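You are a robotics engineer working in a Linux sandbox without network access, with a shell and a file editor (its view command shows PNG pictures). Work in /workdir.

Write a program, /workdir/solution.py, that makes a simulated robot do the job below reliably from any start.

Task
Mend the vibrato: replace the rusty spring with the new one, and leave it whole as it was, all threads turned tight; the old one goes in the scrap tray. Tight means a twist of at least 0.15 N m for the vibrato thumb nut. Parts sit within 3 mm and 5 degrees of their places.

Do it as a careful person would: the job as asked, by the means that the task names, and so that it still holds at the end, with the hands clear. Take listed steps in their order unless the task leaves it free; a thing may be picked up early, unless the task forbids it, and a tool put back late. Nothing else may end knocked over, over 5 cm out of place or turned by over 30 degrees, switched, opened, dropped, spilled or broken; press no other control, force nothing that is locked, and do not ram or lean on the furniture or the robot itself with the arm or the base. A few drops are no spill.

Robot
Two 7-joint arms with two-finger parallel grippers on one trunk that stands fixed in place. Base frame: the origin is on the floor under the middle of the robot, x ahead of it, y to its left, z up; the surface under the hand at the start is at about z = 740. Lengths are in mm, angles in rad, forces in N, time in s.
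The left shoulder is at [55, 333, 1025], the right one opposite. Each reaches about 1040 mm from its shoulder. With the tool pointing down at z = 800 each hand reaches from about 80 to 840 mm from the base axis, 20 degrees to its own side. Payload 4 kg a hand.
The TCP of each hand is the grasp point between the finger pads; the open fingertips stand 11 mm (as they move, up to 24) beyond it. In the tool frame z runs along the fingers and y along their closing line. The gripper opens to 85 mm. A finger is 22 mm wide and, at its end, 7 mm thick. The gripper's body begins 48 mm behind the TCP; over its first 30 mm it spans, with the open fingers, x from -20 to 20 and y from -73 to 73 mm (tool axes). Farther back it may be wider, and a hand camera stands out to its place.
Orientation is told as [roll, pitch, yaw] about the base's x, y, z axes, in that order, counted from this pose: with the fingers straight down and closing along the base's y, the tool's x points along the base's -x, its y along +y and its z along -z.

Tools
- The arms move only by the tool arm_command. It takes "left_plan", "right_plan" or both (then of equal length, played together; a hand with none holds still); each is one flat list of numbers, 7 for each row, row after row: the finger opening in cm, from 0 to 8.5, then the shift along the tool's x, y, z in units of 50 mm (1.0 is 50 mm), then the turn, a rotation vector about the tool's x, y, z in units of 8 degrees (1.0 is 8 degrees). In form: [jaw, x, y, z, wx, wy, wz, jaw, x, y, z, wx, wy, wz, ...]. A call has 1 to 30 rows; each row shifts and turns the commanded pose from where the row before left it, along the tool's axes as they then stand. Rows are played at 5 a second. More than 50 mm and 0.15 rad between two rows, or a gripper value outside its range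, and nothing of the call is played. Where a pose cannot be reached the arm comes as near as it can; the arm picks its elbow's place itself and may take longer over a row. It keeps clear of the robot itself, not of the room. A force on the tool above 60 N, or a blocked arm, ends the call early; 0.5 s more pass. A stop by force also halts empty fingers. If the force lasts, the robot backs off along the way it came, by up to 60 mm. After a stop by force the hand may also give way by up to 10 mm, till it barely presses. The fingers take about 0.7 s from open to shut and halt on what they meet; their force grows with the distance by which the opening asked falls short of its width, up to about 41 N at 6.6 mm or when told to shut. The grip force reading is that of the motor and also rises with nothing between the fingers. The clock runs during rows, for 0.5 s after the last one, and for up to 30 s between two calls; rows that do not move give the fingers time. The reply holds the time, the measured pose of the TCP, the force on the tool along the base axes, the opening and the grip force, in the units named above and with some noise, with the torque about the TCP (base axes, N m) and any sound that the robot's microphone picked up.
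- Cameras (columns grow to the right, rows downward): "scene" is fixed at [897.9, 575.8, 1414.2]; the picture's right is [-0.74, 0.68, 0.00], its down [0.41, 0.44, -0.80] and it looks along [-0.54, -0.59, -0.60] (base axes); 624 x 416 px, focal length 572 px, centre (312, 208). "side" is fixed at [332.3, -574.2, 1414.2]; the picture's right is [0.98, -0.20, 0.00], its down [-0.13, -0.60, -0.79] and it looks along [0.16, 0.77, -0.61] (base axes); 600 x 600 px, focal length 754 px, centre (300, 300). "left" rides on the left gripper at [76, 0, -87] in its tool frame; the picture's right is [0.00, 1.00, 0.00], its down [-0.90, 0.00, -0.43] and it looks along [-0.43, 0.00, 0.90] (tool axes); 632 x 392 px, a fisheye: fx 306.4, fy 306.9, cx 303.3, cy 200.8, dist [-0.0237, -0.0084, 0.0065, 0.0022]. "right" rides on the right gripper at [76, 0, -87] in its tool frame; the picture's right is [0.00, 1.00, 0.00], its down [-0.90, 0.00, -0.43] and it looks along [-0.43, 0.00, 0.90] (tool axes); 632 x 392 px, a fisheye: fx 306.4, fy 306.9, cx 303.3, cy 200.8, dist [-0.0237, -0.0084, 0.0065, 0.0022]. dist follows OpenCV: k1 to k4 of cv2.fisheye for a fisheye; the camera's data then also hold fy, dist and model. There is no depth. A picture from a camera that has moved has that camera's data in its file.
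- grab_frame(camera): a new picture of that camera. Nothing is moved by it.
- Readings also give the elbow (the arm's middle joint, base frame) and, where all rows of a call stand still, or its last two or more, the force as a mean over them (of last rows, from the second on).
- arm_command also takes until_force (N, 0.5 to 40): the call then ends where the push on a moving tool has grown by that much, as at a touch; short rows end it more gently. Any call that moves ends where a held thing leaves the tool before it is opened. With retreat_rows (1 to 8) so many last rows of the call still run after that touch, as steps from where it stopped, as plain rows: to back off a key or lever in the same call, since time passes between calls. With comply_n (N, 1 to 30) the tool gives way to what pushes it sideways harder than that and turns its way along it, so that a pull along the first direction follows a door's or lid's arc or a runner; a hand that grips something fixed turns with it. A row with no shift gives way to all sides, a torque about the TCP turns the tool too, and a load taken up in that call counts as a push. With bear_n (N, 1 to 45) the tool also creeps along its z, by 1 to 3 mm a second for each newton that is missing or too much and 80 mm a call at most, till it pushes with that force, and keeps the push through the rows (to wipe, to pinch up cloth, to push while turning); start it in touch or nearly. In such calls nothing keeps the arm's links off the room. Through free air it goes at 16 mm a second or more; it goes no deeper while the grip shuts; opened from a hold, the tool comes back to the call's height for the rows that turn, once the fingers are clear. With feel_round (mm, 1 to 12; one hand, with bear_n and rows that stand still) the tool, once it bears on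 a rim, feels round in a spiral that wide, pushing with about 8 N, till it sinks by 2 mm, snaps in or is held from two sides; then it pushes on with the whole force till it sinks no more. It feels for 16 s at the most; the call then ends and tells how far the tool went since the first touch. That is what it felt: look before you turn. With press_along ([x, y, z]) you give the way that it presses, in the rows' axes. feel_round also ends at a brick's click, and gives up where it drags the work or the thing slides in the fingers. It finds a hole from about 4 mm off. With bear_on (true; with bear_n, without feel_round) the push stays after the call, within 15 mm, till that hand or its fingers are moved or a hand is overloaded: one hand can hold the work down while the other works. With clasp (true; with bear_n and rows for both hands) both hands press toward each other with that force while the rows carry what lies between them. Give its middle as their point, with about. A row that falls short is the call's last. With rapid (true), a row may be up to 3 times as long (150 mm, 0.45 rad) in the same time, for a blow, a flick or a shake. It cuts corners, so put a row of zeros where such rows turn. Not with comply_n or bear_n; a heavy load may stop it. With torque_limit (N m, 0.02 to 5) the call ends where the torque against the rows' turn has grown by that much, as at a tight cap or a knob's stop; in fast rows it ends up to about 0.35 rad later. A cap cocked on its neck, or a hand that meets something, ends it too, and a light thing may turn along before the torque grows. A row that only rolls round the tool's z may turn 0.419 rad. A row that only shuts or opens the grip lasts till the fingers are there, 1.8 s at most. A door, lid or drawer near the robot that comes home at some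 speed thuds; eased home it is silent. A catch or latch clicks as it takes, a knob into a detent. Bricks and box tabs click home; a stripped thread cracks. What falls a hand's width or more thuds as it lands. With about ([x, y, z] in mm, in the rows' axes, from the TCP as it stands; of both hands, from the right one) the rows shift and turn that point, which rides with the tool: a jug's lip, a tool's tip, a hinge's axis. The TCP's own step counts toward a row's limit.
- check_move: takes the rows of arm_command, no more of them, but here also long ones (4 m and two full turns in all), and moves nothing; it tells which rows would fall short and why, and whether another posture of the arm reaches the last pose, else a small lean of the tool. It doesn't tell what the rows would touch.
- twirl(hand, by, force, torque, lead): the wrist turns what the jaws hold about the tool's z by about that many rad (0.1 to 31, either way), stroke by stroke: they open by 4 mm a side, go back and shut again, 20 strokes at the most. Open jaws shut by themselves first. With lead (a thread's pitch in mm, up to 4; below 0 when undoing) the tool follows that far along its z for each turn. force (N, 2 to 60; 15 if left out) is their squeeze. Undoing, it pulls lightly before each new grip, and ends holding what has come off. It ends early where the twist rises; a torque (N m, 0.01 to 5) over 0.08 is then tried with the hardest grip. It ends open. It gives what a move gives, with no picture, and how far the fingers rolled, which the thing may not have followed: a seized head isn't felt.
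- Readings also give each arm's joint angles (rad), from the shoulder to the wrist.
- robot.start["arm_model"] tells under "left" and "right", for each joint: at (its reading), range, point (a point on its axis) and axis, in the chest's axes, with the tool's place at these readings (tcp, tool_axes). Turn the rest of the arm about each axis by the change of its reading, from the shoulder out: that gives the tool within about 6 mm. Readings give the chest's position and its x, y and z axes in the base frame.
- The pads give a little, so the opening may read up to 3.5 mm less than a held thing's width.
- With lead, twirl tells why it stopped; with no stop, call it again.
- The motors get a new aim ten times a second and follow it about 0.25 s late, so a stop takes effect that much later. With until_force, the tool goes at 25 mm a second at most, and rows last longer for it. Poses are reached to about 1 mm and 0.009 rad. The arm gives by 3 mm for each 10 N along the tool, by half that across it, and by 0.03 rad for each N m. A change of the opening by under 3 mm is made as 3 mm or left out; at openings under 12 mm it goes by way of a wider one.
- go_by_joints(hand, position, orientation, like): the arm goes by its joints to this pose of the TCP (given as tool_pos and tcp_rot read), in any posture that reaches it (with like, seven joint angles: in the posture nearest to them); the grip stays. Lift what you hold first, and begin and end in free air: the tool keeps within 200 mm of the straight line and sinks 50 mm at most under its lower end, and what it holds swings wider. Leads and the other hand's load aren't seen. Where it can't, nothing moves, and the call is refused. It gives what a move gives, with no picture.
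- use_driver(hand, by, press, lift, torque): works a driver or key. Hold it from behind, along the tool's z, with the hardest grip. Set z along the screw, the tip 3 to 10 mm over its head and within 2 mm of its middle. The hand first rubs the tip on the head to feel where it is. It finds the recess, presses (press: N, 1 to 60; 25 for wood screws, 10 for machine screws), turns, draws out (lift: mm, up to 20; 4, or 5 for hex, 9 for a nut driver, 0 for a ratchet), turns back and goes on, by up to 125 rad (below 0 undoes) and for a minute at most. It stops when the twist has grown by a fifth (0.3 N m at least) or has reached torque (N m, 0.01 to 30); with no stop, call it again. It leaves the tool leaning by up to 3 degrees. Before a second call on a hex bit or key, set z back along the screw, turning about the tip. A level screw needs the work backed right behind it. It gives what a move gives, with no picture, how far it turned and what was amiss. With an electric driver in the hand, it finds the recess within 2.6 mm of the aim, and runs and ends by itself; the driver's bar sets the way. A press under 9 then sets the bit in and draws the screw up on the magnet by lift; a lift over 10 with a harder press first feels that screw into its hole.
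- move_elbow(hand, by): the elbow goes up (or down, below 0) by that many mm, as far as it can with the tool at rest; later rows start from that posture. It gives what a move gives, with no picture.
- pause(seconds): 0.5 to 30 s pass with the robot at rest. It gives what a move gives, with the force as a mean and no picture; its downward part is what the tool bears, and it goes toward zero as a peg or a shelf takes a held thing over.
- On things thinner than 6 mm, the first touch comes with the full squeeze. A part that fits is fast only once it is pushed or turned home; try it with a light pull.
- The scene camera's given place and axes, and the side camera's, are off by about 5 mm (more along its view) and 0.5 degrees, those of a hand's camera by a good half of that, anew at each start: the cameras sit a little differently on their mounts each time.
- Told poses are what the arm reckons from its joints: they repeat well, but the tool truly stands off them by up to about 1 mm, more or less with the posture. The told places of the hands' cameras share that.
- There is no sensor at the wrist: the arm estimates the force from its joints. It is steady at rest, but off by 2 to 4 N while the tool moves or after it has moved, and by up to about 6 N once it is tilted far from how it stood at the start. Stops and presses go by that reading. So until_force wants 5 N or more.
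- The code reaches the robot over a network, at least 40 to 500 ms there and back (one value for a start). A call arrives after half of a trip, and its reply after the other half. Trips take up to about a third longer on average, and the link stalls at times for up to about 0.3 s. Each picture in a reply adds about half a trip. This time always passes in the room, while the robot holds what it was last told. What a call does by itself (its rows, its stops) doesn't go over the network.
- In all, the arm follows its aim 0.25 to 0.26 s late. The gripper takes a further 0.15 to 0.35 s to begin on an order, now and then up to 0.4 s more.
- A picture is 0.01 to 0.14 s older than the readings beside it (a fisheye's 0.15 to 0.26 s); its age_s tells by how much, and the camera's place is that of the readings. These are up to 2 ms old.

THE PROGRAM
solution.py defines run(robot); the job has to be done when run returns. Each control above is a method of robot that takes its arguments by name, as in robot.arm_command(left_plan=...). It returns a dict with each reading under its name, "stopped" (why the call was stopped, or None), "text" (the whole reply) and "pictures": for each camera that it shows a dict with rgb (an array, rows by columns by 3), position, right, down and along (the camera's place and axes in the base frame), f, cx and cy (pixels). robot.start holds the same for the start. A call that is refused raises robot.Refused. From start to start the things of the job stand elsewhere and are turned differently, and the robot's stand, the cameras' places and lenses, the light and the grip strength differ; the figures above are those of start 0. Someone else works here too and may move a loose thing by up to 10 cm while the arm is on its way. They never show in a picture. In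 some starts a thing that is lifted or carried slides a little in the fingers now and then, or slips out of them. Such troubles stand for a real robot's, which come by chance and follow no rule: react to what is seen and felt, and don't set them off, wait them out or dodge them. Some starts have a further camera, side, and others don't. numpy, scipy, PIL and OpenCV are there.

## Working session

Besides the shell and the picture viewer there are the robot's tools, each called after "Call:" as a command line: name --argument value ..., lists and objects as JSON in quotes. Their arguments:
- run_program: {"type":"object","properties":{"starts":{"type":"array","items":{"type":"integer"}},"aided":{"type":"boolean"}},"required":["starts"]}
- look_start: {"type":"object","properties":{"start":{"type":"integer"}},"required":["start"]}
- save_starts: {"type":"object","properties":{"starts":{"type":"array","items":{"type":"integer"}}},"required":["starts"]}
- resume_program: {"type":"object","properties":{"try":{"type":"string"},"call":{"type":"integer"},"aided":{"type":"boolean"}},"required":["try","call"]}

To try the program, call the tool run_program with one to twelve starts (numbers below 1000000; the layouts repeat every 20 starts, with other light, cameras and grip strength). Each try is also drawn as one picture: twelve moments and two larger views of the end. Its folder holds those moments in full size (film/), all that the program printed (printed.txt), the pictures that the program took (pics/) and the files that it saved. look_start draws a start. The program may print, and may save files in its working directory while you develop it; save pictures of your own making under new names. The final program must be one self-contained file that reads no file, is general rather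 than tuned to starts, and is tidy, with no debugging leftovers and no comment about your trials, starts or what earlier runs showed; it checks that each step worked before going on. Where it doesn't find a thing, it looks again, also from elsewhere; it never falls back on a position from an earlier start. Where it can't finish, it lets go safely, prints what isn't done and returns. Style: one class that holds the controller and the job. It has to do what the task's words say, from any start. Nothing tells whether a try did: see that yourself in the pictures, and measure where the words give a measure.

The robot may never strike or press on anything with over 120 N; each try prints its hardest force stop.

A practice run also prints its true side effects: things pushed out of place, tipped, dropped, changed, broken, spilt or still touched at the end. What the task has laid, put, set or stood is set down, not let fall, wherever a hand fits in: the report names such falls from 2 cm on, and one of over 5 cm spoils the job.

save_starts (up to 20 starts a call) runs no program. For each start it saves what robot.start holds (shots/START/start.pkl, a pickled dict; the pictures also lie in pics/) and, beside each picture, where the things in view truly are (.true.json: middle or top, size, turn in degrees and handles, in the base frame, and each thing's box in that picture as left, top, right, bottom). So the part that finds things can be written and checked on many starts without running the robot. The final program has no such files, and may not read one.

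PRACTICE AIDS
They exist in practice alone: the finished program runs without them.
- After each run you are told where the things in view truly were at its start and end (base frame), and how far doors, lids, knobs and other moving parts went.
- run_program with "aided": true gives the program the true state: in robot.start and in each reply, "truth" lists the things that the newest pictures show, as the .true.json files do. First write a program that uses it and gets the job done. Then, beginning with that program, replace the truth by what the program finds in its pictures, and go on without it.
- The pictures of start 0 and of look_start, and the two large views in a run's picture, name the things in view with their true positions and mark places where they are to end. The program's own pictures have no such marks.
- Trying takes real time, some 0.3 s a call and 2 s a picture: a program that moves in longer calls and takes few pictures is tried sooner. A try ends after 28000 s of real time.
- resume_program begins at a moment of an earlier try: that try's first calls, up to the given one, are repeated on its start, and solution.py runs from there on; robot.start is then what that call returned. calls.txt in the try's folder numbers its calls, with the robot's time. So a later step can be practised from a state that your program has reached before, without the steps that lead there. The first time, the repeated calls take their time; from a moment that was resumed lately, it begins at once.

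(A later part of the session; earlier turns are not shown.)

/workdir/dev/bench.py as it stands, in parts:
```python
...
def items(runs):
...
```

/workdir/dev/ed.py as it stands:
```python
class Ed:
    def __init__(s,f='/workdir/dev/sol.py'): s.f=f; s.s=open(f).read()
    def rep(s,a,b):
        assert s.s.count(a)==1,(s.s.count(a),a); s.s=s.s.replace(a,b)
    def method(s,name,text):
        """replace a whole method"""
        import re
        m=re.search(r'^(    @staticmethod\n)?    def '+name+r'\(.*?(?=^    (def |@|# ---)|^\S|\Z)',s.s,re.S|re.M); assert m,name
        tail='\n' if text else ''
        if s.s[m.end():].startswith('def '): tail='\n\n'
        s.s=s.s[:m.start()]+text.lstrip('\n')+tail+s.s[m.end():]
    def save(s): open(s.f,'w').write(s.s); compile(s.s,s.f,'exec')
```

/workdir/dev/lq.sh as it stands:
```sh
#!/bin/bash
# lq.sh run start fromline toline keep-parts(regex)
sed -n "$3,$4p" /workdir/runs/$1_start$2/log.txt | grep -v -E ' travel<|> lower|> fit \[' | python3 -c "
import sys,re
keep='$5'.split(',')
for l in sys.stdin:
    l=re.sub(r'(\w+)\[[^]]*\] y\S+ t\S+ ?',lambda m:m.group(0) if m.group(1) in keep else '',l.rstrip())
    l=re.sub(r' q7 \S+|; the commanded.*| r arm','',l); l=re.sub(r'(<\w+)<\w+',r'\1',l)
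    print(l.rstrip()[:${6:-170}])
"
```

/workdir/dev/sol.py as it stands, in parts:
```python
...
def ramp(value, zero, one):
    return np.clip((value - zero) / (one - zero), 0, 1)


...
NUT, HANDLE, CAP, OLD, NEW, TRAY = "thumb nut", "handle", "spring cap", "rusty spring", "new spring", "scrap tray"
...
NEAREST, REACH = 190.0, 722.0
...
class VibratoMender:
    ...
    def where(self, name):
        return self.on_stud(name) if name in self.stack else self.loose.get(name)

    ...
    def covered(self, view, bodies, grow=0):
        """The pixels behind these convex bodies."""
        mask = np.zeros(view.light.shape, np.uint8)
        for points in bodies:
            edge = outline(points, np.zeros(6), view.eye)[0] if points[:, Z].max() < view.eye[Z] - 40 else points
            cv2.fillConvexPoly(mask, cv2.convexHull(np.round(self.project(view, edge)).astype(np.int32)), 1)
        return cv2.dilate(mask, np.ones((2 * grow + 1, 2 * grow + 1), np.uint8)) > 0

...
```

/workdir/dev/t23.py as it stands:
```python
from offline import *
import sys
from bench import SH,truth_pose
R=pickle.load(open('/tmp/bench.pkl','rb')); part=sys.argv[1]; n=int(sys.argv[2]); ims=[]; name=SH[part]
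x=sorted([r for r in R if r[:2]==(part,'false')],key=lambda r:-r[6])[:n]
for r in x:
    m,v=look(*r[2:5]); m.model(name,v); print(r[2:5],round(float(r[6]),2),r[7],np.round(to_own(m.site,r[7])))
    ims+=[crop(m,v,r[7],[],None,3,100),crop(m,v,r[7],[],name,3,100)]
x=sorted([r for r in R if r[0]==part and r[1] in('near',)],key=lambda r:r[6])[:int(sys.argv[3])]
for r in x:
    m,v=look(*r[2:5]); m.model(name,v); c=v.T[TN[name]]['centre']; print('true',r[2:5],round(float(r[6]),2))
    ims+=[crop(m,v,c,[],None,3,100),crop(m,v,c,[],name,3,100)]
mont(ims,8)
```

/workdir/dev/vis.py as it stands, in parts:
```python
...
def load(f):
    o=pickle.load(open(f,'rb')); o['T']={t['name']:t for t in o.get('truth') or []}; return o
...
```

View /tmp/a.png

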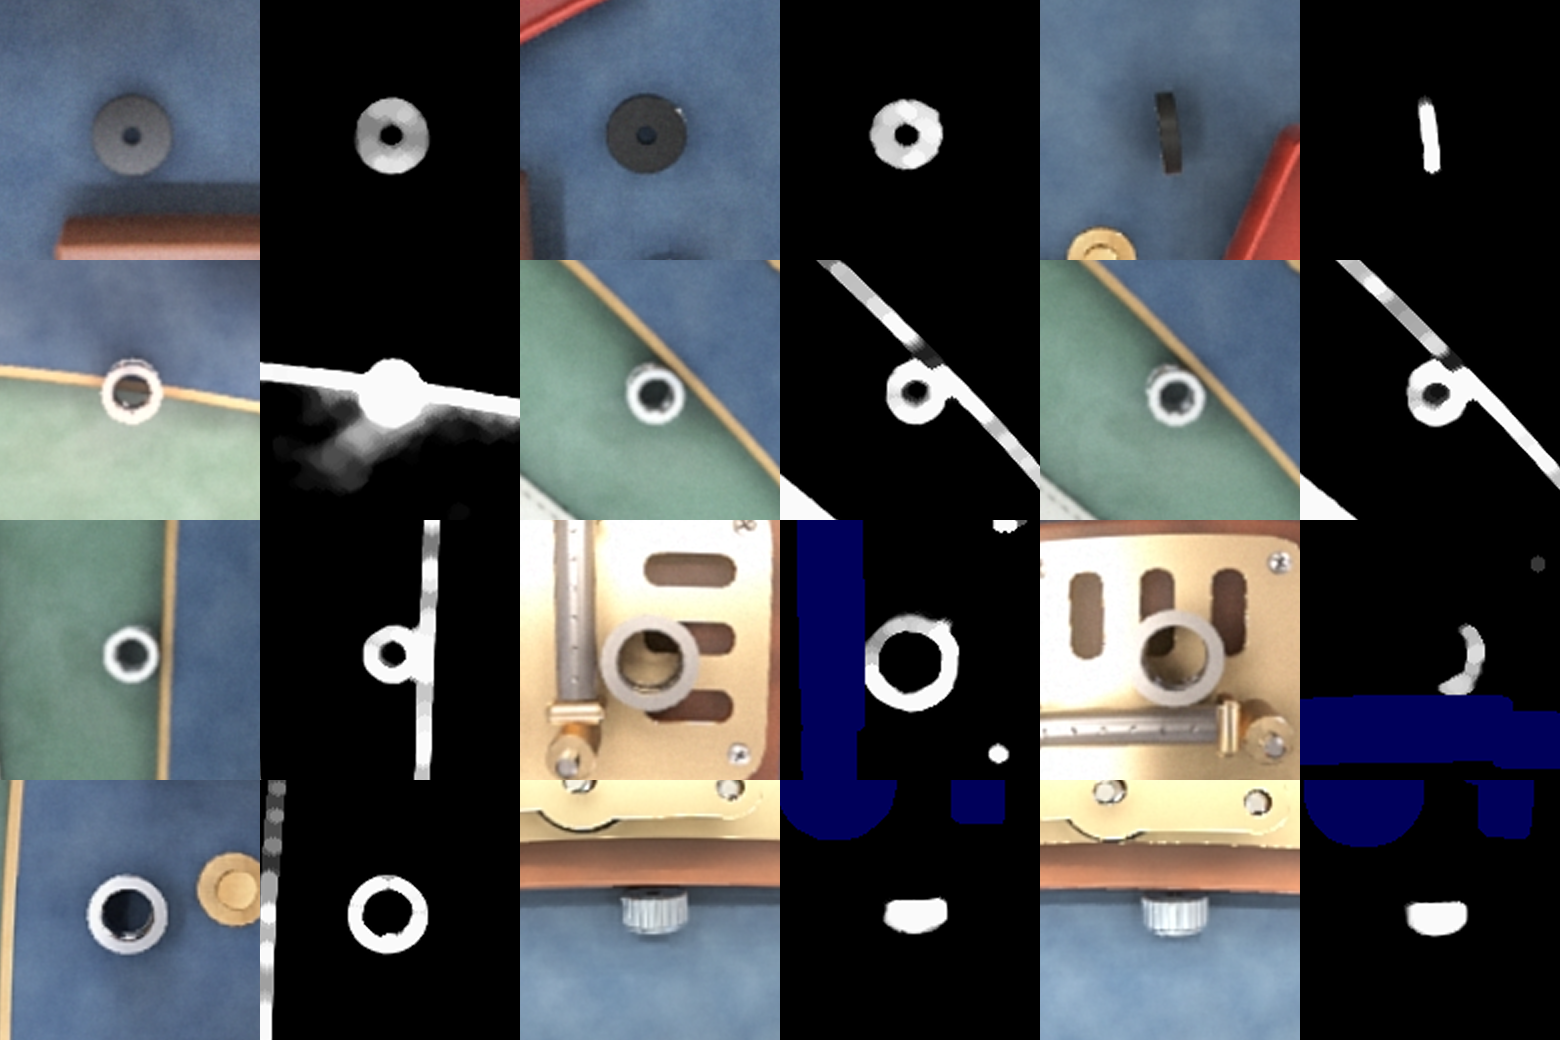

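```bash
cd /workdir/dev && export OMP_NUM_THREADS=1 && cat > /tmp/e1.py <<'EOF'
from ed import Ed
e=Ed()
e.rep('''        view.mat_light = np.median(light[mat > 0.9]) if (mat > 0.9).any() else np.median(light)
''','''        sample = mat >= min(0.9, mat.max())
        view.mat_light = np.median(light[sample])
''')
e.rep('''ramp(warmth, -0.035, -0.005))''','''ramp(warmth - np.median(warmth[sample]), 0.075, 0.1))''')
e.rep('''cv2.MORPH_CLOSE, disc), cv2.MORPH_OPEN, disc)
''','''cv2.MORPH_CLOSE, disc), cv2.MORPH_OPEN, disc)
''')
e.rep('''            cleaned = cv2.morphologyEx(cv2.morphologyEx(cleaned, cv2.MORPH_CLOSE, disc), cv2.MORPH_OPEN, disc)
''','''            cleaned = cv2.morphologyEx(cleaned, cv2.MORPH_CLOSE, disc)
            _, holes, stats, _ = cv2.connectedComponentsWithStats((cleaned < 50).astype(np.uint8), connectivity=4)
            cleaned[(holes > 0) & (stats[holes, cv2.CC_STAT_AREA] < 2000)] = 100
            cleaned = cv2.morphologyEx(cleaned, cv2.MORPH_OPEN, disc)
''')
e.rep('''        mask = cv2.morphologyEx(mask, cv2.MORPH_OPEN, np.ones((3, 3), np.uint8))
''','''        mask = cv2.morphologyEx(mask, cv2.MORPH_OPEN, np.ones((5, 5) if name in (OLD, NEW) else (3, 3), np.uint8))
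''')
e.save()
EOF
PYTHONPATH=. python /tmp/e1.py; cat > t28.py <<'EOF'
import pickle,collections,numpy as np
R=pickle.load(open('/tmp/bench.pkl','rb'))
for p in sorted({r[0] for r in R}):
    for kind in('near','close'):
        c=collections.defaultdict(list)
        for r in R:
            if r[:2]==(p,kind) and r[6]<.6 and (kind=='near' or r[5]<8): c[(r[2],r[3],r[8])].append(r[4])
        if c: print(p,kind,'; '.join('%s:%s t%s %s'%(*k,' '.join(map(str,v))) for k,v in c.items()))
EOF
python bench.py nut,cap,new,old,tray 012 014 016 017 2>&1 | sed 's/worst.*//' | cut -c1-200; python t28.py
```

```text
nut close n 41 miss 0 low 11 err med/90/max [  1.47 125.13 296.63] share 10/50 [0.   0.85] 
nut near n 88 miss 1 low 2 err med/90/max [1.37 2.22 7.15] share 10/50 [0.81 0.94] 
nut far n 269 miss 18 low 22 err med/90/max [1.37 3.05 6.95] share 10/50 [0.66 1.  ] 
nut false 142 >.55: 103 [('014', 59, 211, 1.0, [774.0, 174.0, 746.0]), ('016', 62, 119, 1.0, [593.0, -7.0, 759.0]), ('017', 64, 385, 1.0, [494.0, -58.0, 759.0]), ('017', 65, 153, 1.0, [455.0, -149.0, 
cap close n 35 miss 0 low 4 err med/90/max [ 1.24 35.1  97.47] share 10/50 [0.4 1. ] 
cap near n 72 miss 18 low 18 err med/90/max [0.97 1.8  3.02] share 10/50 [0. 1.] 
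cap far n 124 miss 38 low 40 err med/90/max [1.23 2.42 5.84] share 10/50 [0. 1.] 
cap false 270 >.55: 234 [('012', 1, 139, 1.0, [447.0, -160.0, 756.0]), ('012', 1, 167, 1.0, [445.0, -160.0, 756.0]), ('012', 10, 127, 1.0, [446.0, -110.0, 756.0]), ('012', 10, 137, 1.0, [446.0, -109.0
new close n 51 miss 0 low 4 err med/90/max [ 1.5   3.15 63.33] share 10/50 [0.69 0.9 ] 
new near n 90 miss 2 low 4 err med/90/max [1.46 2.32 7.66] share 10/50 [0.69 0.92] 
new far n 134 miss 17 low 17 err med/90/max [1.64 2.88 6.01] share 10/50 [0.   0.85] 
new false 262 >.55: 139 [('012', 12, 238, 1.0, [495.0, -159.0, 766.0]), ('017', 62, 139, 1.0, [595.0, -11.0, 766.0]), ('017', 62, 151, 1.0, [595.0, -11.0, 766.0]), ('017', 62, 249, 1.0, [598.0, -10.0,
old near n 25 miss 0 low 0 err med/90/max [1.29 2.08 2.17] share 10/50 [0.88 1.  ] 
old far n 152 miss 5 low 5 err med/90/max [1.37 2.26 6.26] share 10/50 [0.9 1. ] 
old false 59 >.55: 28 [('012', 10, 198, 0.82, [398.0, 129.0, 795.0]), ('017', 65, 432, 0.8, [403.0, 85.0, 795.0]), ('014', 54, 184, 0.79, [517.0, -35.0, 801.0]), ('017', 65, 349, 0.77, [402.0, 85.0, 7
tray near n 62 miss 0 low 0 err med/90/max [1.15 1.77 2.41] share 10/50 [0.91 0.97] 
tray far n 194 miss 0 low 3 err med/90/max [2.01 3.72 6.6 ] share 10/50 [0.68 0.84] 
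tray false 14 >.55: 9 [('014', 58, 243, 0.81, [353.0, -194.0, 766.0]), ('012', 11, 214, 0.66, [505.0, -277.0, 766.0]), ('014', 54, 158, 0.63, [386.0, -186.0, 766.0]), ('017', 64, 385, 0.61, [477.0, -1
cap near 016:53 t90 104 106 108; 017:61 t90 360 364 373 391 403 409 426 428 432 460 506 555 558 562 594
new near 012:12 t0 153; 014:58 t0 145 243; 016:58 t0 112; 017:61 t0 232
nut near 014:58 t90 128; 016:62 t90 119 124
nut close 014:58 t90 87; 017:62 t90 154 222; 017:65 t90 406
```

```bash
cd /workdir/dev && export OMP_NUM_THREADS=1 && cat > /tmp/e1.py <<'EOF'
from ed import Ed
e=Ed()
e.rep('''        disc = cv2.getStructuringElement(cv2.MORPH_ELLIPSE, (7, 7))
        cleaned = np.nan_to_num(image)
        if name != HANDLE:
            cleaned = cv2.morphologyEx(cleaned, cv2.MORPH_CLOSE, disc)
            _, holes, stats, _ = cv2.connectedComponentsWithStats((cleaned < 50).astype(np.uint8), connectivity=4)
            cleaned[(holes > 0) & (stats[holes, cv2.CC_STAT_AREA] < 2000)] = 100
            cleaned = cv2.morphologyEx(cleaned, cv2.MORPH_OPEN, disc)
        view.features[name] = np.where(np.isnan(image), np.nan, cleaned)
''','''        view.features[name] = image if name == HANDLE else solid(image)
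''')
e.rep('''def finger_reach(jaw):''','''def solid(image):
    """The feature without cracks, thin lines and small holes."""
    small, large = (cv2.getStructuringElement(cv2.MORPH_ELLIPSE, (size, size)) for size in (5, 7))
    clean = cv2.morphologyEx(cv2.morphologyEx(np.nan_to_num(image), cv2.MORPH_CLOSE, large), cv2.MORPH_OPEN, small)
    _, holes, stats, _ = cv2.connectedComponentsWithStats((clean < 50).astype(np.uint8), connectivity=4)
    clean[(holes > 0) & (stats[holes, cv2.CC_STAT_AREA] < 2000)] = 100
    return np.where(np.isnan(image), np.nan, cv2.morphologyEx(clean, cv2.MORPH_OPEN, large))


def finger_reach(jaw):''')
e.save()
EOF
PYTHONPATH=. python /tmp/e1.py; python bench.py nut,cap,new 012 014 016 017 2>&1 | sed 's/worst.*//' | cut -c1-110; python t28.py; python t23.py cap 20 0 | cut -c1-80
```

```text
nut close n 41 miss 0 low 11 err med/90/max [  1.47 125.13 296.63] share 10/50 [0.   0.85] 
nut near n 88 miss 1 low 2 err med/90/max [1.37 2.22 7.15] share 10/50 [0.81 0.94] 
nut far n 269 miss 18 low 22 err med/90/max [1.37 3.05 6.95] share 10/50 [0.66 1.  ] 
nut false 101 >.55: 57 [('014', 59, 211, 1.0, [774.0, 174.0, 746.0]), ('016', 62, 119, 1.0, [593.0, -7.0, 759.
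cap close n 35 miss 0 low 4 err med/90/max [ 1.24 35.1  97.47] share 10/50 [0.4 1. ] 
cap near n 72 miss 18 low 18 err med/90/max [0.97 1.8  3.02] share 10/50 [0. 1.] 
cap far n 124 miss 38 low 40 err med/90/max [1.23 2.42 5.84] share 10/50 [0. 1.] 
cap false 110 >.55: 76 [('012', 7, 283, 1.0, [447.0, -40.0, 803.0]), ('017', 61, 142, 1.0, [872.0, 315.0, 754.
new close n 51 miss 0 low 4 err med/90/max [ 1.5   3.15 63.33] share 10/50 [0.69 0.9 ] 
new near n 90 miss 3 low 5 err med/90/max [1.45 2.28 7.66] share 10/50 [0.69 0.92] 
new far n 134 miss 16 low 16 err med/90/max [1.63 2.77 6.01] share 10/50 [0.   0.85] 
new false 112 >.55: 53 [('017', 62, 335, 0.96, [480.0, 125.0, 765.0]), ('014', 58, 187, 0.86, [278.0, -32.0, 7
cap near 016:53 t90 104 106 108; 017:61 t90 360 364 373 391 403 409 426 428 432 460 506 555 558 562 594
new near 012:12 t0 153; 014:58 t0 145; 016:58 t0 112; 017:61 t0 232 236
nut near 014:58 t90 128; 016:62 t90 119 124
nut close 014:58 t90 87; 017:62 t90 154 222; 017:65 t90 406
('012', 7, 283) 1.0 [447. -40. 803.] [-93. -27.  50.]
('017', 61, 142) 1.0 [872. 315. 754.] [ 304. -507.    1.]
('012', 12, 157) 0.96 [905. 170. 754.] [ 163. -487.    1.]
('017', 61, 391) 0.96 [329.  36. 797.] [29. 37. 44.]
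('017', 64, 200) 0.96 [412. -45. 767.] [-151.   11.   14.]
('012', 12, 163) 0.94 [ 572. -201.  767.] [-207. -154.   14.]
('017', 61, 430) 0.94 [328.  45. 797.] [38. 38. 44.]
('012', 12, 165) 0.92 [572.  54. 767.] [  48. -154.   14.]
('017', 61, 506) 0.88 [328.  34. 797.] [27. 38. 44.]
('017', 61, 415) 0.84 [737. 235. 754.] [ 226. -372.    1.]
('014', 42, 192) 0.83 [636. -67. 756.] [-224. -112.    3.]
('016', 53, 110) 0.83 [815. 102. 754.] [ 140. -394.    1.]
('016', 63, 164) 0.83 [ 486. -100.  756.] [-207. -117.    3.]
('017', 61, 230) 0.83 [387. -44. 792.] [-51. -21.  39.]
('017', 61, 248) 0.82 [384. -54. 792.] [-61. -18.  39.]
('012', 12, 140) 0.81 [882. 191. 754.] [ 184. -464.    1.]
('012', 8, 150) 0.81 [ 469. -247.  756.] [-252.  -46.    3.]
('014', 47, 137) 0.81 [ 526. -174.  756.] [-230. -106.    3.]
('017', 61, 604) 0.8 [ 308. -272.  756.] [-279.   60.    3.]
('012', 6, 155) 0.79 [596. -84. 756.] [-190. -128.    3.]
```

View /tmp/a.png

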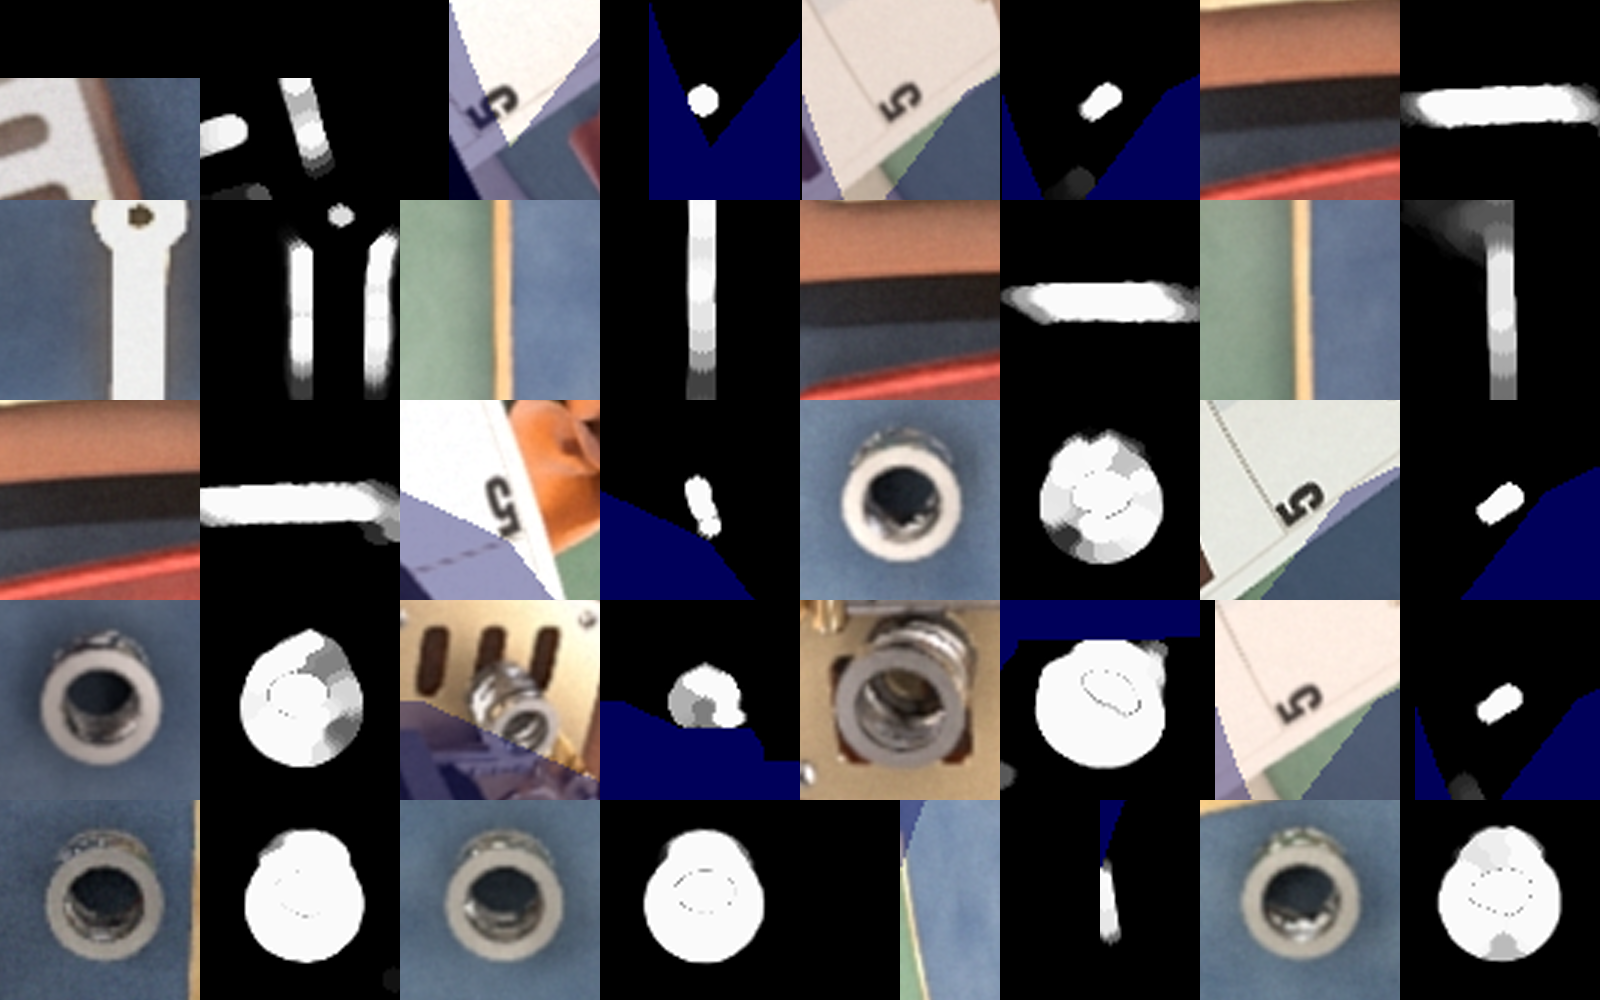

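```bash
cd /workdir/dev && export OMP_NUM_THREADS=1 && cat > /tmp/e1.py <<'EOF'
from ed import Ed
e=Ed()
e.rep('''        mask = cv2.morphologyEx(mask, cv2.MORPH_OPEN, np.ones((5, 5) if name in (OLD, NEW) else (3, 3), np.uint8))
''','''        mask = cv2.morphologyEx(mask, cv2.MORPH_OPEN, np.ones({OLD: (5, 5), NEW: (5, 5), CAP: (1, 1)}.get(name, (3, 3))))
''')
e.rep('''            if not 0.2 * area < cv2.contourArea(points) < 5 * area or self.wall_distance[cell][0] < 0:
                continue
            if not (on_board or near_ground[cell][0]) or seen[X] < NEAREST:
                continue
''','''            if not 0.2 * area < cv2.contourArea(points) + 2 * len(points) < 5 * area or max(size) > 2 * diagonal:
                continue
            if not (on_board or near_ground[cell][0]) or self.wall_distance[cell][0] < 0 or seen[X] < NEAREST:
                continue
''')
e.rep('''        taken = self.covered(''','''        diagonal = np.linalg.norm(np.ptp(np.vstack(thing.pieces), axis=0)[[X, Z]])
        taken = self.covered(''')
e.save()
EOF
PYTHONPATH=. python /tmp/e1.py; python bench.py nut,cap,new,old,handle,tray 012 014 016 017 2>&1 | sed 's/worst.*//; s/ \[(.*//' | cut -c1-110; python t28.py
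```

```text
nut close n 41 miss 0 low 11 err med/90/max [  1.47 125.13 296.63] share 10/50 [0.   0.85] 
nut near n 88 miss 1 low 2 err med/90/max [1.37 2.22 7.15] share 10/50 [0.81 0.94] 
nut far n 269 miss 18 low 22 err med/90/max [1.37 3.05 6.95] share 10/50 [0.66 1.  ] 
nut false 102 >.55: 58
cap close n 35 miss 0 low 4 err med/90/max [ 1.24 35.1  97.47] share 10/50 [0.4 1. ] 
cap near n 72 miss 15 low 17 err med/90/max [0.99 1.82 3.02] share 10/50 [0. 1.] 
cap far n 124 miss 35 low 40 err med/90/max [1.23 2.42 5.84] share 10/50 [0. 1.] 
cap false 81 >.55: 64
new close n 51 miss 0 low 4 err med/90/max [ 1.5   3.15 63.33] share 10/50 [0.69 0.9 ] 
new near n 90 miss 3 low 5 err med/90/max [1.45 2.28 7.66] share 10/50 [0.69 0.92] 
new far n 134 miss 15 low 16 err med/90/max [1.64 2.84 6.01] share 10/50 [0.   0.85] 
new false 102 >.55: 52
old near n 25 miss 0 low 0 err med/90/max [1.29 2.08 2.17] share 10/50 [0.88 1.  ] 
old far n 152 miss 5 low 5 err med/90/max [1.36 2.26 6.26] share 10/50 [0.92 1.  ] 
old false 51 >.55: 26
handle close n 26 miss 0 low 0 err med/90/max [1.22 1.84 2.07] share 10/50 [1. 1.] 
handle near n 42 miss 2 low 2 err med/90/max [1.24 2.15 2.38] share 10/50 [1. 1.] 
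handle far n 82 miss 4 low 5 err med/90/max [1.41 2.66 4.95] share 10/50 [0.7  0.99] 
handle false 20 >.55: 8
tray near n 62 miss 0 low 0 err med/90/max [1.15 1.77 2.41] share 10/50 [0.91 0.97] 
tray far n 194 miss 0 low 3 err med/90/max [2.01 3.72 6.6 ] share 10/50 [0.68 0.84] 
tray false 14 >.55: 9
cap near 016:53 t90 104 106 108; 017:61 t90 360 364 373 391 403 409 426 428 432 460 506 555 558 562 594
handle near 016:58 t14 105 107
new near 012:12 t0 153; 014:58 t0 145; 016:58 t0 112; 017:61 t0 232 236
nut near 014:58 t90 128; 016:62 t90 119 124
nut close 014:58 t90 87; 017:62 t90 154 222; 017:65 t90 406
```

```bash
cd /workdir/dev && ./lq.sh 017 62 735 772 nut 150; echo; ./lq.sh 017 65 398 480 nut,handle 170 | grep -v -E 'feel_way|detect .* $' | head -70
```

```text
   > detect thumb nut [436.6 104.3 759.0 | 0.0 0.0 0.0] 1.00
   > plan_grasp [436.6 104.3 778.7 | 90.1 0.0 0.0] cost -6.0 jaw 36 yaw 0.00 pitch 0.00
495 LOOK look<pick_up nut[436, 105, 759] y-37 t0
   > fit_resting thumb nut [436.6 104.3 759.0 | 0.0 0.0 0.0] -> [436.8 103.6 759.0 | 0.0 0.0 0.0] 1.00
496 t832 pick_up<fetch [437.1 103.4 795.2 | 90.1 0.2 0.1] F [-1.4, 0.2, 1.5] w 35.7
497 t834 lower<pick_up [436.8 103.3 778.9 | 90.1 0.2 0.1] F [-0.6, 0.7, 1.8] w 35.7
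498 t835 close_on<pick_up [436.8 103.4 779.2 | 90.1 0.2 0.0] F [-0.2, 0.3, 1.3] w 21.7
   > close_on True [  0.29   0.   -20.24]
499 t836 pick_up<fetch [436.8 103.4 790.9 | 90.1 0.2 0.0] F [-0.5, -0.2, -0.9] w 21.7
500 LOOK look<check_grasp nut[437, 106, 771] y-37 t0
   > inhand nut [ 2.37 -0.21  0.35] tilt 0
   > fit_resting thumb nut [436.8 103.6 770.7 | 90.1 0.2 0.0] -> [436.8 104.0 770.7 | 90.1 0.2 0.0] 1.00
502 t840 check_still_held<travel r pau [437.4 103.5 864.7 | 90.1 0.2 0.0] F [-0.2, -1.0, -0.4] w 12.9
!! InterruptedError bring the thumb nut slipped out of the fingers
504 LOOK look<look_at nut[437, 106, 759] y-21 t0
   > detect thumb nut [438.4 104.9 759.0 | 0.0 0.0 0.0] 1.00
   > plan_grasp [438.4 104.9 778.7 | 90.1 0.0 0.0] cost -6.0 jaw 36 yaw 0.00 pitch 0.00
506 LOOK look<pick_up nut[437, 106, 759] y-21 t0
   > fit_resting thumb nut [438.4 104.9 759.0 | 0.0 0.0 0.0] -> [438.0 103.7 759.0 | 0.0 0.0 0.0] 1.00
507 t844 pick_up<fetch [438.0 104.1 794.1 | 90.2 0.0 0.1] F [0.2, -0.6, 1.1] w 35.7
508 t846 lower<pick_up [437.9 103.8 778.3 | 90.2 0.1 0.1] F [0.2, -0.9, 0.9] w 35.7
509 t848 close_on<pick_up [438.2 103.4 778.4 | 90.2 0.1 0.1] F [0.8, -0.4, 1.3] w 20.3
   > close_on True [  0.38   0.   -19.44]
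510 t849 pick_up<fetch [437.7 103.8 791.2 | 90.2 0.0 0.2] F [-0.4, 0.0, 1.6] w 20.3
511 LOOK look<check_grasp nut[438, 106, 772] y-22 t0
   > inhand nut [ 1.82 -0.36  0.24] tilt 0
   > fit_resting thumb nut [437.6 104.2 771.8 | 90.2 0.0 0.2] -> [437.6 104.2 771.8 | 90.2 0.0 0.2] 1.00
514 t855 check_still_held<travel r pau [455.4 114.1 866.3 | 148.0 0.0 0.1] F [-0.5, -0.7, 0.6] w 13.6
!! InterruptedError bring the thumb nut slipped out of the fingers

294 LOOK look<pick_up handle[492, -155, 756] y-89 t0 nut[284, -56, 759] y157 t0
   > fit_resting handle [494.0 -202.5 756.4 | 90.8 0.0 0.0] -> [494.0 -203.1 756.4 | 90.9 0.0 0.0] 1.00
295 t508 pick_up<fetch [493.6 -167.7 791.9 | 90.8 -0.1 -0.2] F [1.6, -1.2, 0.7] w 29.1
296 t510 lower<pick_up [493.7 -168.0 778.9 | 90.8 -0.1 -0.2] F [1.4, -0.7, 1.7] w 29.1
297 t512 close_on<pick_up [493.7 -167.9 779.0 | 90.8 -0.1 -0.2] F [1.3, -1.1, 2.2] w 14.7
   > close_on True [-35.2    0.   -22.57]
298 t513 pick_up<fetch [494.1 -167.9 790.8 | 90.8 -0.1 -0.2] F [0.7, -0.9, 0.3] w 6.4 STOP stopped in row 2 (right hand): the held thing left the tool
299 t515 check_still_held<pick_up r pau [494.0 -167.9 790.6 | 90.8 -0.1 -0.2] F [0.5, -0.9, 0.3] w 6.4
!! InterruptedError bring the handle slipped out of the fingers
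302 LOOK look<look_at handle[494, -155, 756] y-89 t0 nut[284, -56, 759] y157 t0
   > detect handle [495.5 -203.6 756.4 | 90.7 0.0 0.0] 1.00
   > plan_grasp [495.1 -168.6 778.4 | 90.7 0.0 0.0] cost -6.0 jaw 29 yaw 0.00 pitch 0.00
305 LOOK look<pick_up handle[494, -155, 756] y-89 t0 nut[284, -56, 759] y157 t0
   > fit_resting handle [495.5 -203.6 756.4 | 90.7 0.0 0.0] -> [495.6 -203.6 756.4 | 90.8 0.0 0.0] 1.00
306 t521 pick_up<fetch [495.1 -168.2 790.8 | 90.7 0.1 0.0] F [2.3, -1.3, 2.2] w 28.8
307 t523 lower<pick_up [495.1 -168.6 777.6 | 90.8 0.1 0.0] F [1.0, -1.4, 2.8] w 28.8
308 t524 close_on<pick_up [495.0 -168.6 777.8 | 90.8 0.1 0.1] F [1.2, -1.1, 2.8] w 14.7
   > close_on True [-34.96  -0.   -21.51]
309 t525 pick_up<fetch [495.0 -168.5 789.7 | 90.7 0.1 0.0] F [1.7, -1.0, -0.9] w 14.7
310 LOOK look<check_grasp handle[495, -155, 768] y-89 t1 nut[284, -56, 759] y157 t0
   > inhand handle [ 0.5  -0.16 -0.16] tilt 1
   > fit_resting handle [495.4 -203.5 768.3 | 90.7 0.1 0.0] -> [495.4 -202.8 768.3 | 90.7 0.1 0.0] 0.33
314 LOOK look<check_vibrato handle[373, 54, 849] y-89 t1 nut[284, -56, 759] y157 t0
   > inhand handle [ 1.81  0.1  -1.86] tilt 1
315 t532 put_on<_run_code [373.3 39.1 861.1 | 90.8 0.1 0.1] F [0.7, -1.3, -0.1] w 14.7
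324 t547 let_go<put_on [373.3 38.4 846.1 | 90.7 -0.2 0.1] F [0.5, -1.0, 1.6] w 27.5
325 t548 put_on<_run_code [373.5 38.4 869.6 | 90.7 -0.2 0.0] F [-0.1, -0.9, -0.2] w 27.5
   > insist DONE ['wrapped', 'handle', 'put_on']
327 LOOK look<look_at handle[373, 52, 823] y-90 t2 nut[284, -56, 759] y157 t0
   > detect thumb nut [285.1 -56.8 759.4 | 0.0 0.0 0.0] 1.00
   > plan_grasp [285.1 -56.8 779.1 | 90.9 0.0 0.0] cost -6.0 jaw 36 yaw 0.00 pitch 0.00
329 LOOK look<pick_up handle[373, 52, 823] y-90 t2 nut[284, -56, 759] y157 t0
   > fit_resting thumb nut [285.1 -56.8 759.4 | 0.0 0.0 0.0] -> [285.2 -56.8 759.4 | 0.0 0.0 0.0] 1.00
330 t553 pick_up<fetch [285.3 -56.7 794.1 | 90.6 0.0 0.2] F [1.8, -2.3, 0.2] w 35.5
331 t555 lower<pick_up [285.8 -56.3 779.3 | 90.7 0.0 0.2] F [0.7, -2.3, 2.8] w 35.5
332 t556 close_on<pick_up [285.8 -56.3 779.5 | 90.7 0.0 0.2] F [0.8, -2.5, 2.5] w 20.3
   > close_on True [ -0.47   0.   -20.14]
333 t558 pick_up<fetch [285.5 -56.7 792.1 | 90.7 0.0 0.1] F [0.9, -1.7, -0.2] w 20.3
334 LOOK look<check_grasp handle[373, 52, 823] y-90 t2 nut[286, -56, 772] y158 t1
   > inhand nut [ 1.17 -0.55  0.04] tilt 1
   > fit_resting thumb nut [285.5 -57.2 772.0 | 90.7 0.0 0.1] -> [285.5 -56.6 772.0 | 90.7 0.0 0.1] 1.00
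!! INJECTED drop thumb nut ['travel', 'hover_over_stud', 'start_nut']
339 t570 check_still_held<travel r pau [374.9 3.9 872.5 | 1.6 0.2 -0.2] F [0.8, -4.3, 0.2] w 13.6
!! InterruptedError bring the thumb nut slipped out of the fingers
341 LOOK look<check_vibrato handle[373, 51, 823] y-90 t2 nut[325, -17, 763] y-85 t90
342 t576 lower<unscrew [373.2 3.4 859.1 | 91.7 0.1 0.0] F [-0.8, -2.1, 0.0] w 35.5
343 t578 close_on<unscrew [373.8 4.1 859.5 | 91.8 0.0 0.0] F [-0.7, -1.8, 0.2] w 13.6
344 t579 close_on<unscrew [373.8 4.1 859.5 | 91.8 0.0 0.0] F [-0.8, -1.9, 0.2] w 37.6
   > close_on False None
345 t580 not_on_stud<unscrew [374.1 3.6 909.8 | 91.8 0.0 0.0] F [1.0, -1.4, 1.8] w 37.6
!! InterruptedError bring the thumb nut is not on the stud
347 LOOK look<look_at handle[373, 51, 823] y-90 t2 nut[325, -17, 763] y-85 t90
```

```bash
cd /workdir/dev && sed -n '571,775p' ../runs/017_start65/log.txt > /tmp/l.txt; ./lq.sh 017 65 640 776 nut,handle 175 | grep -v -E 'detect .*nut$' | tail -62; grep -n 'STOP\|SHORT' /tmp/l.txt | cut -c1-250
```

```text
490 LOOK look<check_vibrato handle[374, 51, 823] y-91 t2 nut[253, -11, 763] y31 t90
491 t818 lower<unscrew [373.5 3.3 859.3 | 92.0 0.1 -0.2] F [2.0, -0.8, 1.7] w 34.4
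492 t820 close_on<unscrew [374.3 4.2 859.3 | 92.0 0.1 -0.2] F [1.7, -1.2, 1.4] w 13.6
493 t821 close_on<unscrew [374.3 4.2 859.4 | 92.0 0.1 -0.2] F [1.6, -1.2, 1.6] w 37.6
   > close_on False None
494 t822 not_on_stud<unscrew [373.6 4.0 909.9 | 92.1 0.0 -0.3] F [1.8, 0.4, -0.1] w 37.6
!! InterruptedError bring the thumb nut is not on the stud
496 LOOK look<look_at handle[374, 51, 822] y-91 t2 nut[253, -11, 763] y31 t90
   > detect thumb nut [255.1 -10.5 764.1 | 119.1 90.0 0.0] 0.54
498 LOOK look<look_at handle[374, 51, 823] y-91 t2 nut[253, -11, 763] y31 t90
   > detect thumb nut [254.1 -11.1 764.1 | -59.8 90.0 0.0] 1.00
499 check_move every row is in reach
   > plan_grasp [261.6 -23.9 778.9 | -59.8 45.0 0.0] cost 8.7 jaw 36 yaw 0.00 pitch 0.79
502 LOOK look<pick_up handle[374, 51, 823] y-91 t2 nut[253, -11, 763] y31 t90
   > fit_resting thumb nut [254.1 -11.1 764.1 | -59.8 90.0 0.0] -> [252.8 -11.3 764.1 | -58.5 90.0 0.0] 0.77
503 t838 pick_up<fetch [260.7 -24.0 794.7 | -58.5 45.0 -0.2] F [2.3, -0.4, 0.6] w 35.2
504 t840 lower<pick_up [260.7 -24.0 778.9 | -58.6 45.0 -0.2] F [3.2, 1.0, 0.0] w 35.2
505 t842 close_on<pick_up [260.6 -24.0 779.0 | -58.6 44.9 -0.2] F [3.1, 1.1, 0.0] w 20.3
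   > close_on True [ -0.02   0.   -21.05]
506 t843 pick_up<fetch [260.7 -24.2 790.9 | -58.6 44.9 -0.2] F [2.7, 0.1, -1.2] w 20.3
507 check_move right hand would fall short: row 13, 14, 15, 16 (row 13: the arm would meet the robot's body; short by 4.0 mm and 0.105 rad; another posture of the arm reaches 
508 check_move right hand would fall short: row 13, 14, 15, 16 (row 13: the arm would meet the robot's body; short by 5.0 mm and 0.14 rad; another posture of the arm reaches t
509 check_move right hand would fall short: row 14, 15, 16 (row 14: joint 4 at its end (1 is at the shoulder); short by 5.0 mm and 0.07 rad; another posture of the arm reaches
510 check_move right hand would fall short: row 16 (row 16: joint 4 at its end (1 is at the shoulder); short by 40.0 mm and 0.0 rad; another posture of the arm reaches the las
511 check_move right hand would fall short: row 12, 13, 14, 15, 16 (row 12: the arm would meet the robot's body; short by 5.0 mm and 0.14 rad; another posture of the arm reach
512 check_move right hand would fall short: row 12, 13, 14, 15, 16 (row 12: the arm would meet the robot's body; short by 5.0 mm and 0.14 rad; another posture of the arm reach
513 check_move right hand would fall short: row 14, 15 (row 14: joint 4 at its end (1 is at the shoulder); short by 6.0 mm and 0.105 rad; no clear posture reaches the last pos
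514 check_move right hand would fall short: row 14, 15 (row 14: joint 4, 5 at its end (1 is at the shoulder); short by 8.0 mm and 0.122 rad; no clear posture reaches the last 
515 check_move right hand would fall short: row 11, 12, 13, 14, 15, 16 (row 11: the arm would meet the robot's body; short by 6.0 mm and 0.105 rad; another posture of the arm 
516 check_move right hand would fall short: row 11, 12, 13, 14, 15, 16 (row 11: the arm would meet the robot's body; short by 3.0 mm and 0.07 rad; another posture of the arm r
517 check_move right hand would fall short: row 11, 12, 13, 14, 15, 16 (row 11: the arm would meet the robot's body; short by 9.0 mm and 0.14 rad; another posture of the arm r
518 check_move right hand would fall short: row 11, 12, 13, 14, 15, 16 (row 11: the arm would meet the robot's body; short by 8.0 mm and 0.14 rad; another posture of the arm r
519 check_move right hand would fall short: row 11, 12, 13, 14, 15, 16 (row 11: the arm would meet the robot's body; short by 10.0 mm and 0.122 rad; another posture of the arm
520 check_move every row is in reach
   > free_spot [402.9 -167.8 777.1 | 180.9 -45.0 0.0]
524 t854 lower<set_down [403.3 -167.9 778.0 | -179.0 -45.0 -0.2] F [2.0, 0.1, 1.0] w 20.3 STOP stopped in row 9 (right hand): the force on the tool changed by as much as was a
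525 t855 let_go<set_down [403.3 -167.9 778.0 | -179.0 -45.0 -0.3] F [2.0, 0.2, 0.4] w 34.7
526 t856 set_down<park [403.0 -167.6 812.9 | -179.0 -44.9 -0.2] F [0.1, -0.4, -0.5] w 34.7
528 LOOK look<look_at handle[374, 51, 823] y-91 t2 nut[388, -168, 759] y-67 t0
   > detect thumb nut [389.0 -168.5 759.4 | 0.0 0.0 0.0] 1.00 [246.9 -157.6 764.1 | 179.8 90.0 0.0] 0.60 [247.2 -205.0 764.1 | 178.4 90.0 0.0] 0.48
   > plan_grasp [389.0 -168.5 779.1 | 180.9 0.0 0.0] cost -6.0 jaw 36 yaw 0.00 pitch 0.00
530 LOOK look<pick_up handle[374, 51, 822] y-91 t2 nut[388, -168, 759] y-67 t0
   > fit_resting thumb nut [389.0 -168.5 759.4 | 0.0 0.0 0.0] -> [389.1 -167.9 759.4 | 0.0 0.0 0.0] 1.00
531 t861 pick_up<fetch [389.3 -168.2 795.2 | -179.2 -0.1 -0.1] F [1.1, -1.2, 2.5] w 35.5
532 t863 lower<pick_up [389.6 -167.7 778.5 | -179.2 -0.1 -0.2] F [0.2, -1.6, 2.2] w 35.5
533 t865 close_on<pick_up [389.5 -167.9 778.5 | -179.2 -0.1 -0.2] F [0.1, -1.5, 2.3] w 20.3
   > close_on True [  0.39   0.   -19.14]
534 t866 pick_up<fetch [389.5 -168.4 791.2 | -179.2 -0.1 -0.2] F [0.5, -0.7, 0.1] w 20.3
535 LOOK look<check_grasp handle[374, 51, 823] y-91 t2 nut[388, -168, 772] y-67 t0
   > inhand nut [ 1.09 -0.34 -0.06] tilt 0
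   > fit_resting thumb nut [389.1 -168.3 772.1 | -179.2 -0.1 -0.2] -> [388.9 -168.3 772.1 | -179.2 -0.1 -0.2] 1.00
538 LOOK look<check_vibrato handle[374, 51, 822] y-91 t2 nut[376, 4, 852] y114 t0
   > inhand nut [ 2.11 -0.13 -0.56] tilt 0
539 t874 start_nut<screw_on [372.9 3.3 863.9 | 1.6 0.0 -0.1] F [0.6, -0.2, 1.1] w 20.3
540 t876 lower<start_nut [373.3 3.3 859.6 | 1.6 -0.1 -0.1] F [1.7, -1.1, 2.1] w 20.3 STOP stopped in row 8 (right hand): the force on the tool changed by as much as was asked
541 t880 turn_nut<start_nut [372.1 3.2 858.2 | 166.6 0.0 -0.4] F [0.3, 1.0, -3.3] w 20.3  SHORT
!! InterruptedError bring the right hand did not get where it was sent
542 t882 let_go<get_hold_of [372.6 1.7 858.7 | 166.6 0.0 -0.4] F [1.0, -0.7, -1.1] w 34.7
!! InterruptedError bring the right hand did not get where it was sent
!! InterruptedError bring the right hand did not get where it was sent
!! RuntimeError insist too many tries went wrong
546 t885 withdraw<_run_code [372.5 -1.9 922.5 | 166.2 0.0 -0.4] F [2.4, -1.1, 0.8] w 34.7
109:478 t790 lower<start_nut<screw_on r arm [377.6 3.6 859.7 | 1.7 -0.1 -0.2] F [1.4, 0.0, 2.9] w 20.3 q7 2.009 STOP stopped in row 9 (right hand): the force on the tool changed by as much as was asked; the commanded pose now l    
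169:524 t854 lower<set_down<park r arm [403.3 -167.9 778.0 | -179.0 -45.0 -0.2] F [2.0, 0.1, 1.0] w 20.3 q7 -2.859 STOP stopped in row 9 (right hand): the force on the tool changed by as much as was asked; the commanded pose now l    
195:540 t876 lower<start_nut<screw_on r arm [373.3 3.3 859.6 | 1.6 -0.1 -0.1] F [1.7, -1.1, 2.1] w 20.3 q7 -0.485 STOP stopped in row 8 (right hand): the force on the tool changed by as much as was asked; the commanded pose now l    
197:541 t880 turn_nut<start_nut<screw_on r arm [372.1 3.2 858.2 | 166.6 0.0 -0.4] F [0.3, 1.0, -3.3] w 20.3 q7 -3.06  SHORT   
201:544 t884 travel<hover_over_stud<unscrew r arm [372.5 1.4 868.2 | 166.1 0.0 -0.4] F [0.6, -2.3, -1.2] w 34.7 q7 -3.063  SHORT   
203:545 t884 travel<hover_over_stud<unscrew r arm [372.7 0.1 868.3 | 166.1 0.0 -0.4] F [0.3, -2.0, -0.8] w 34.7 q7 -3.058  SHORT   
```

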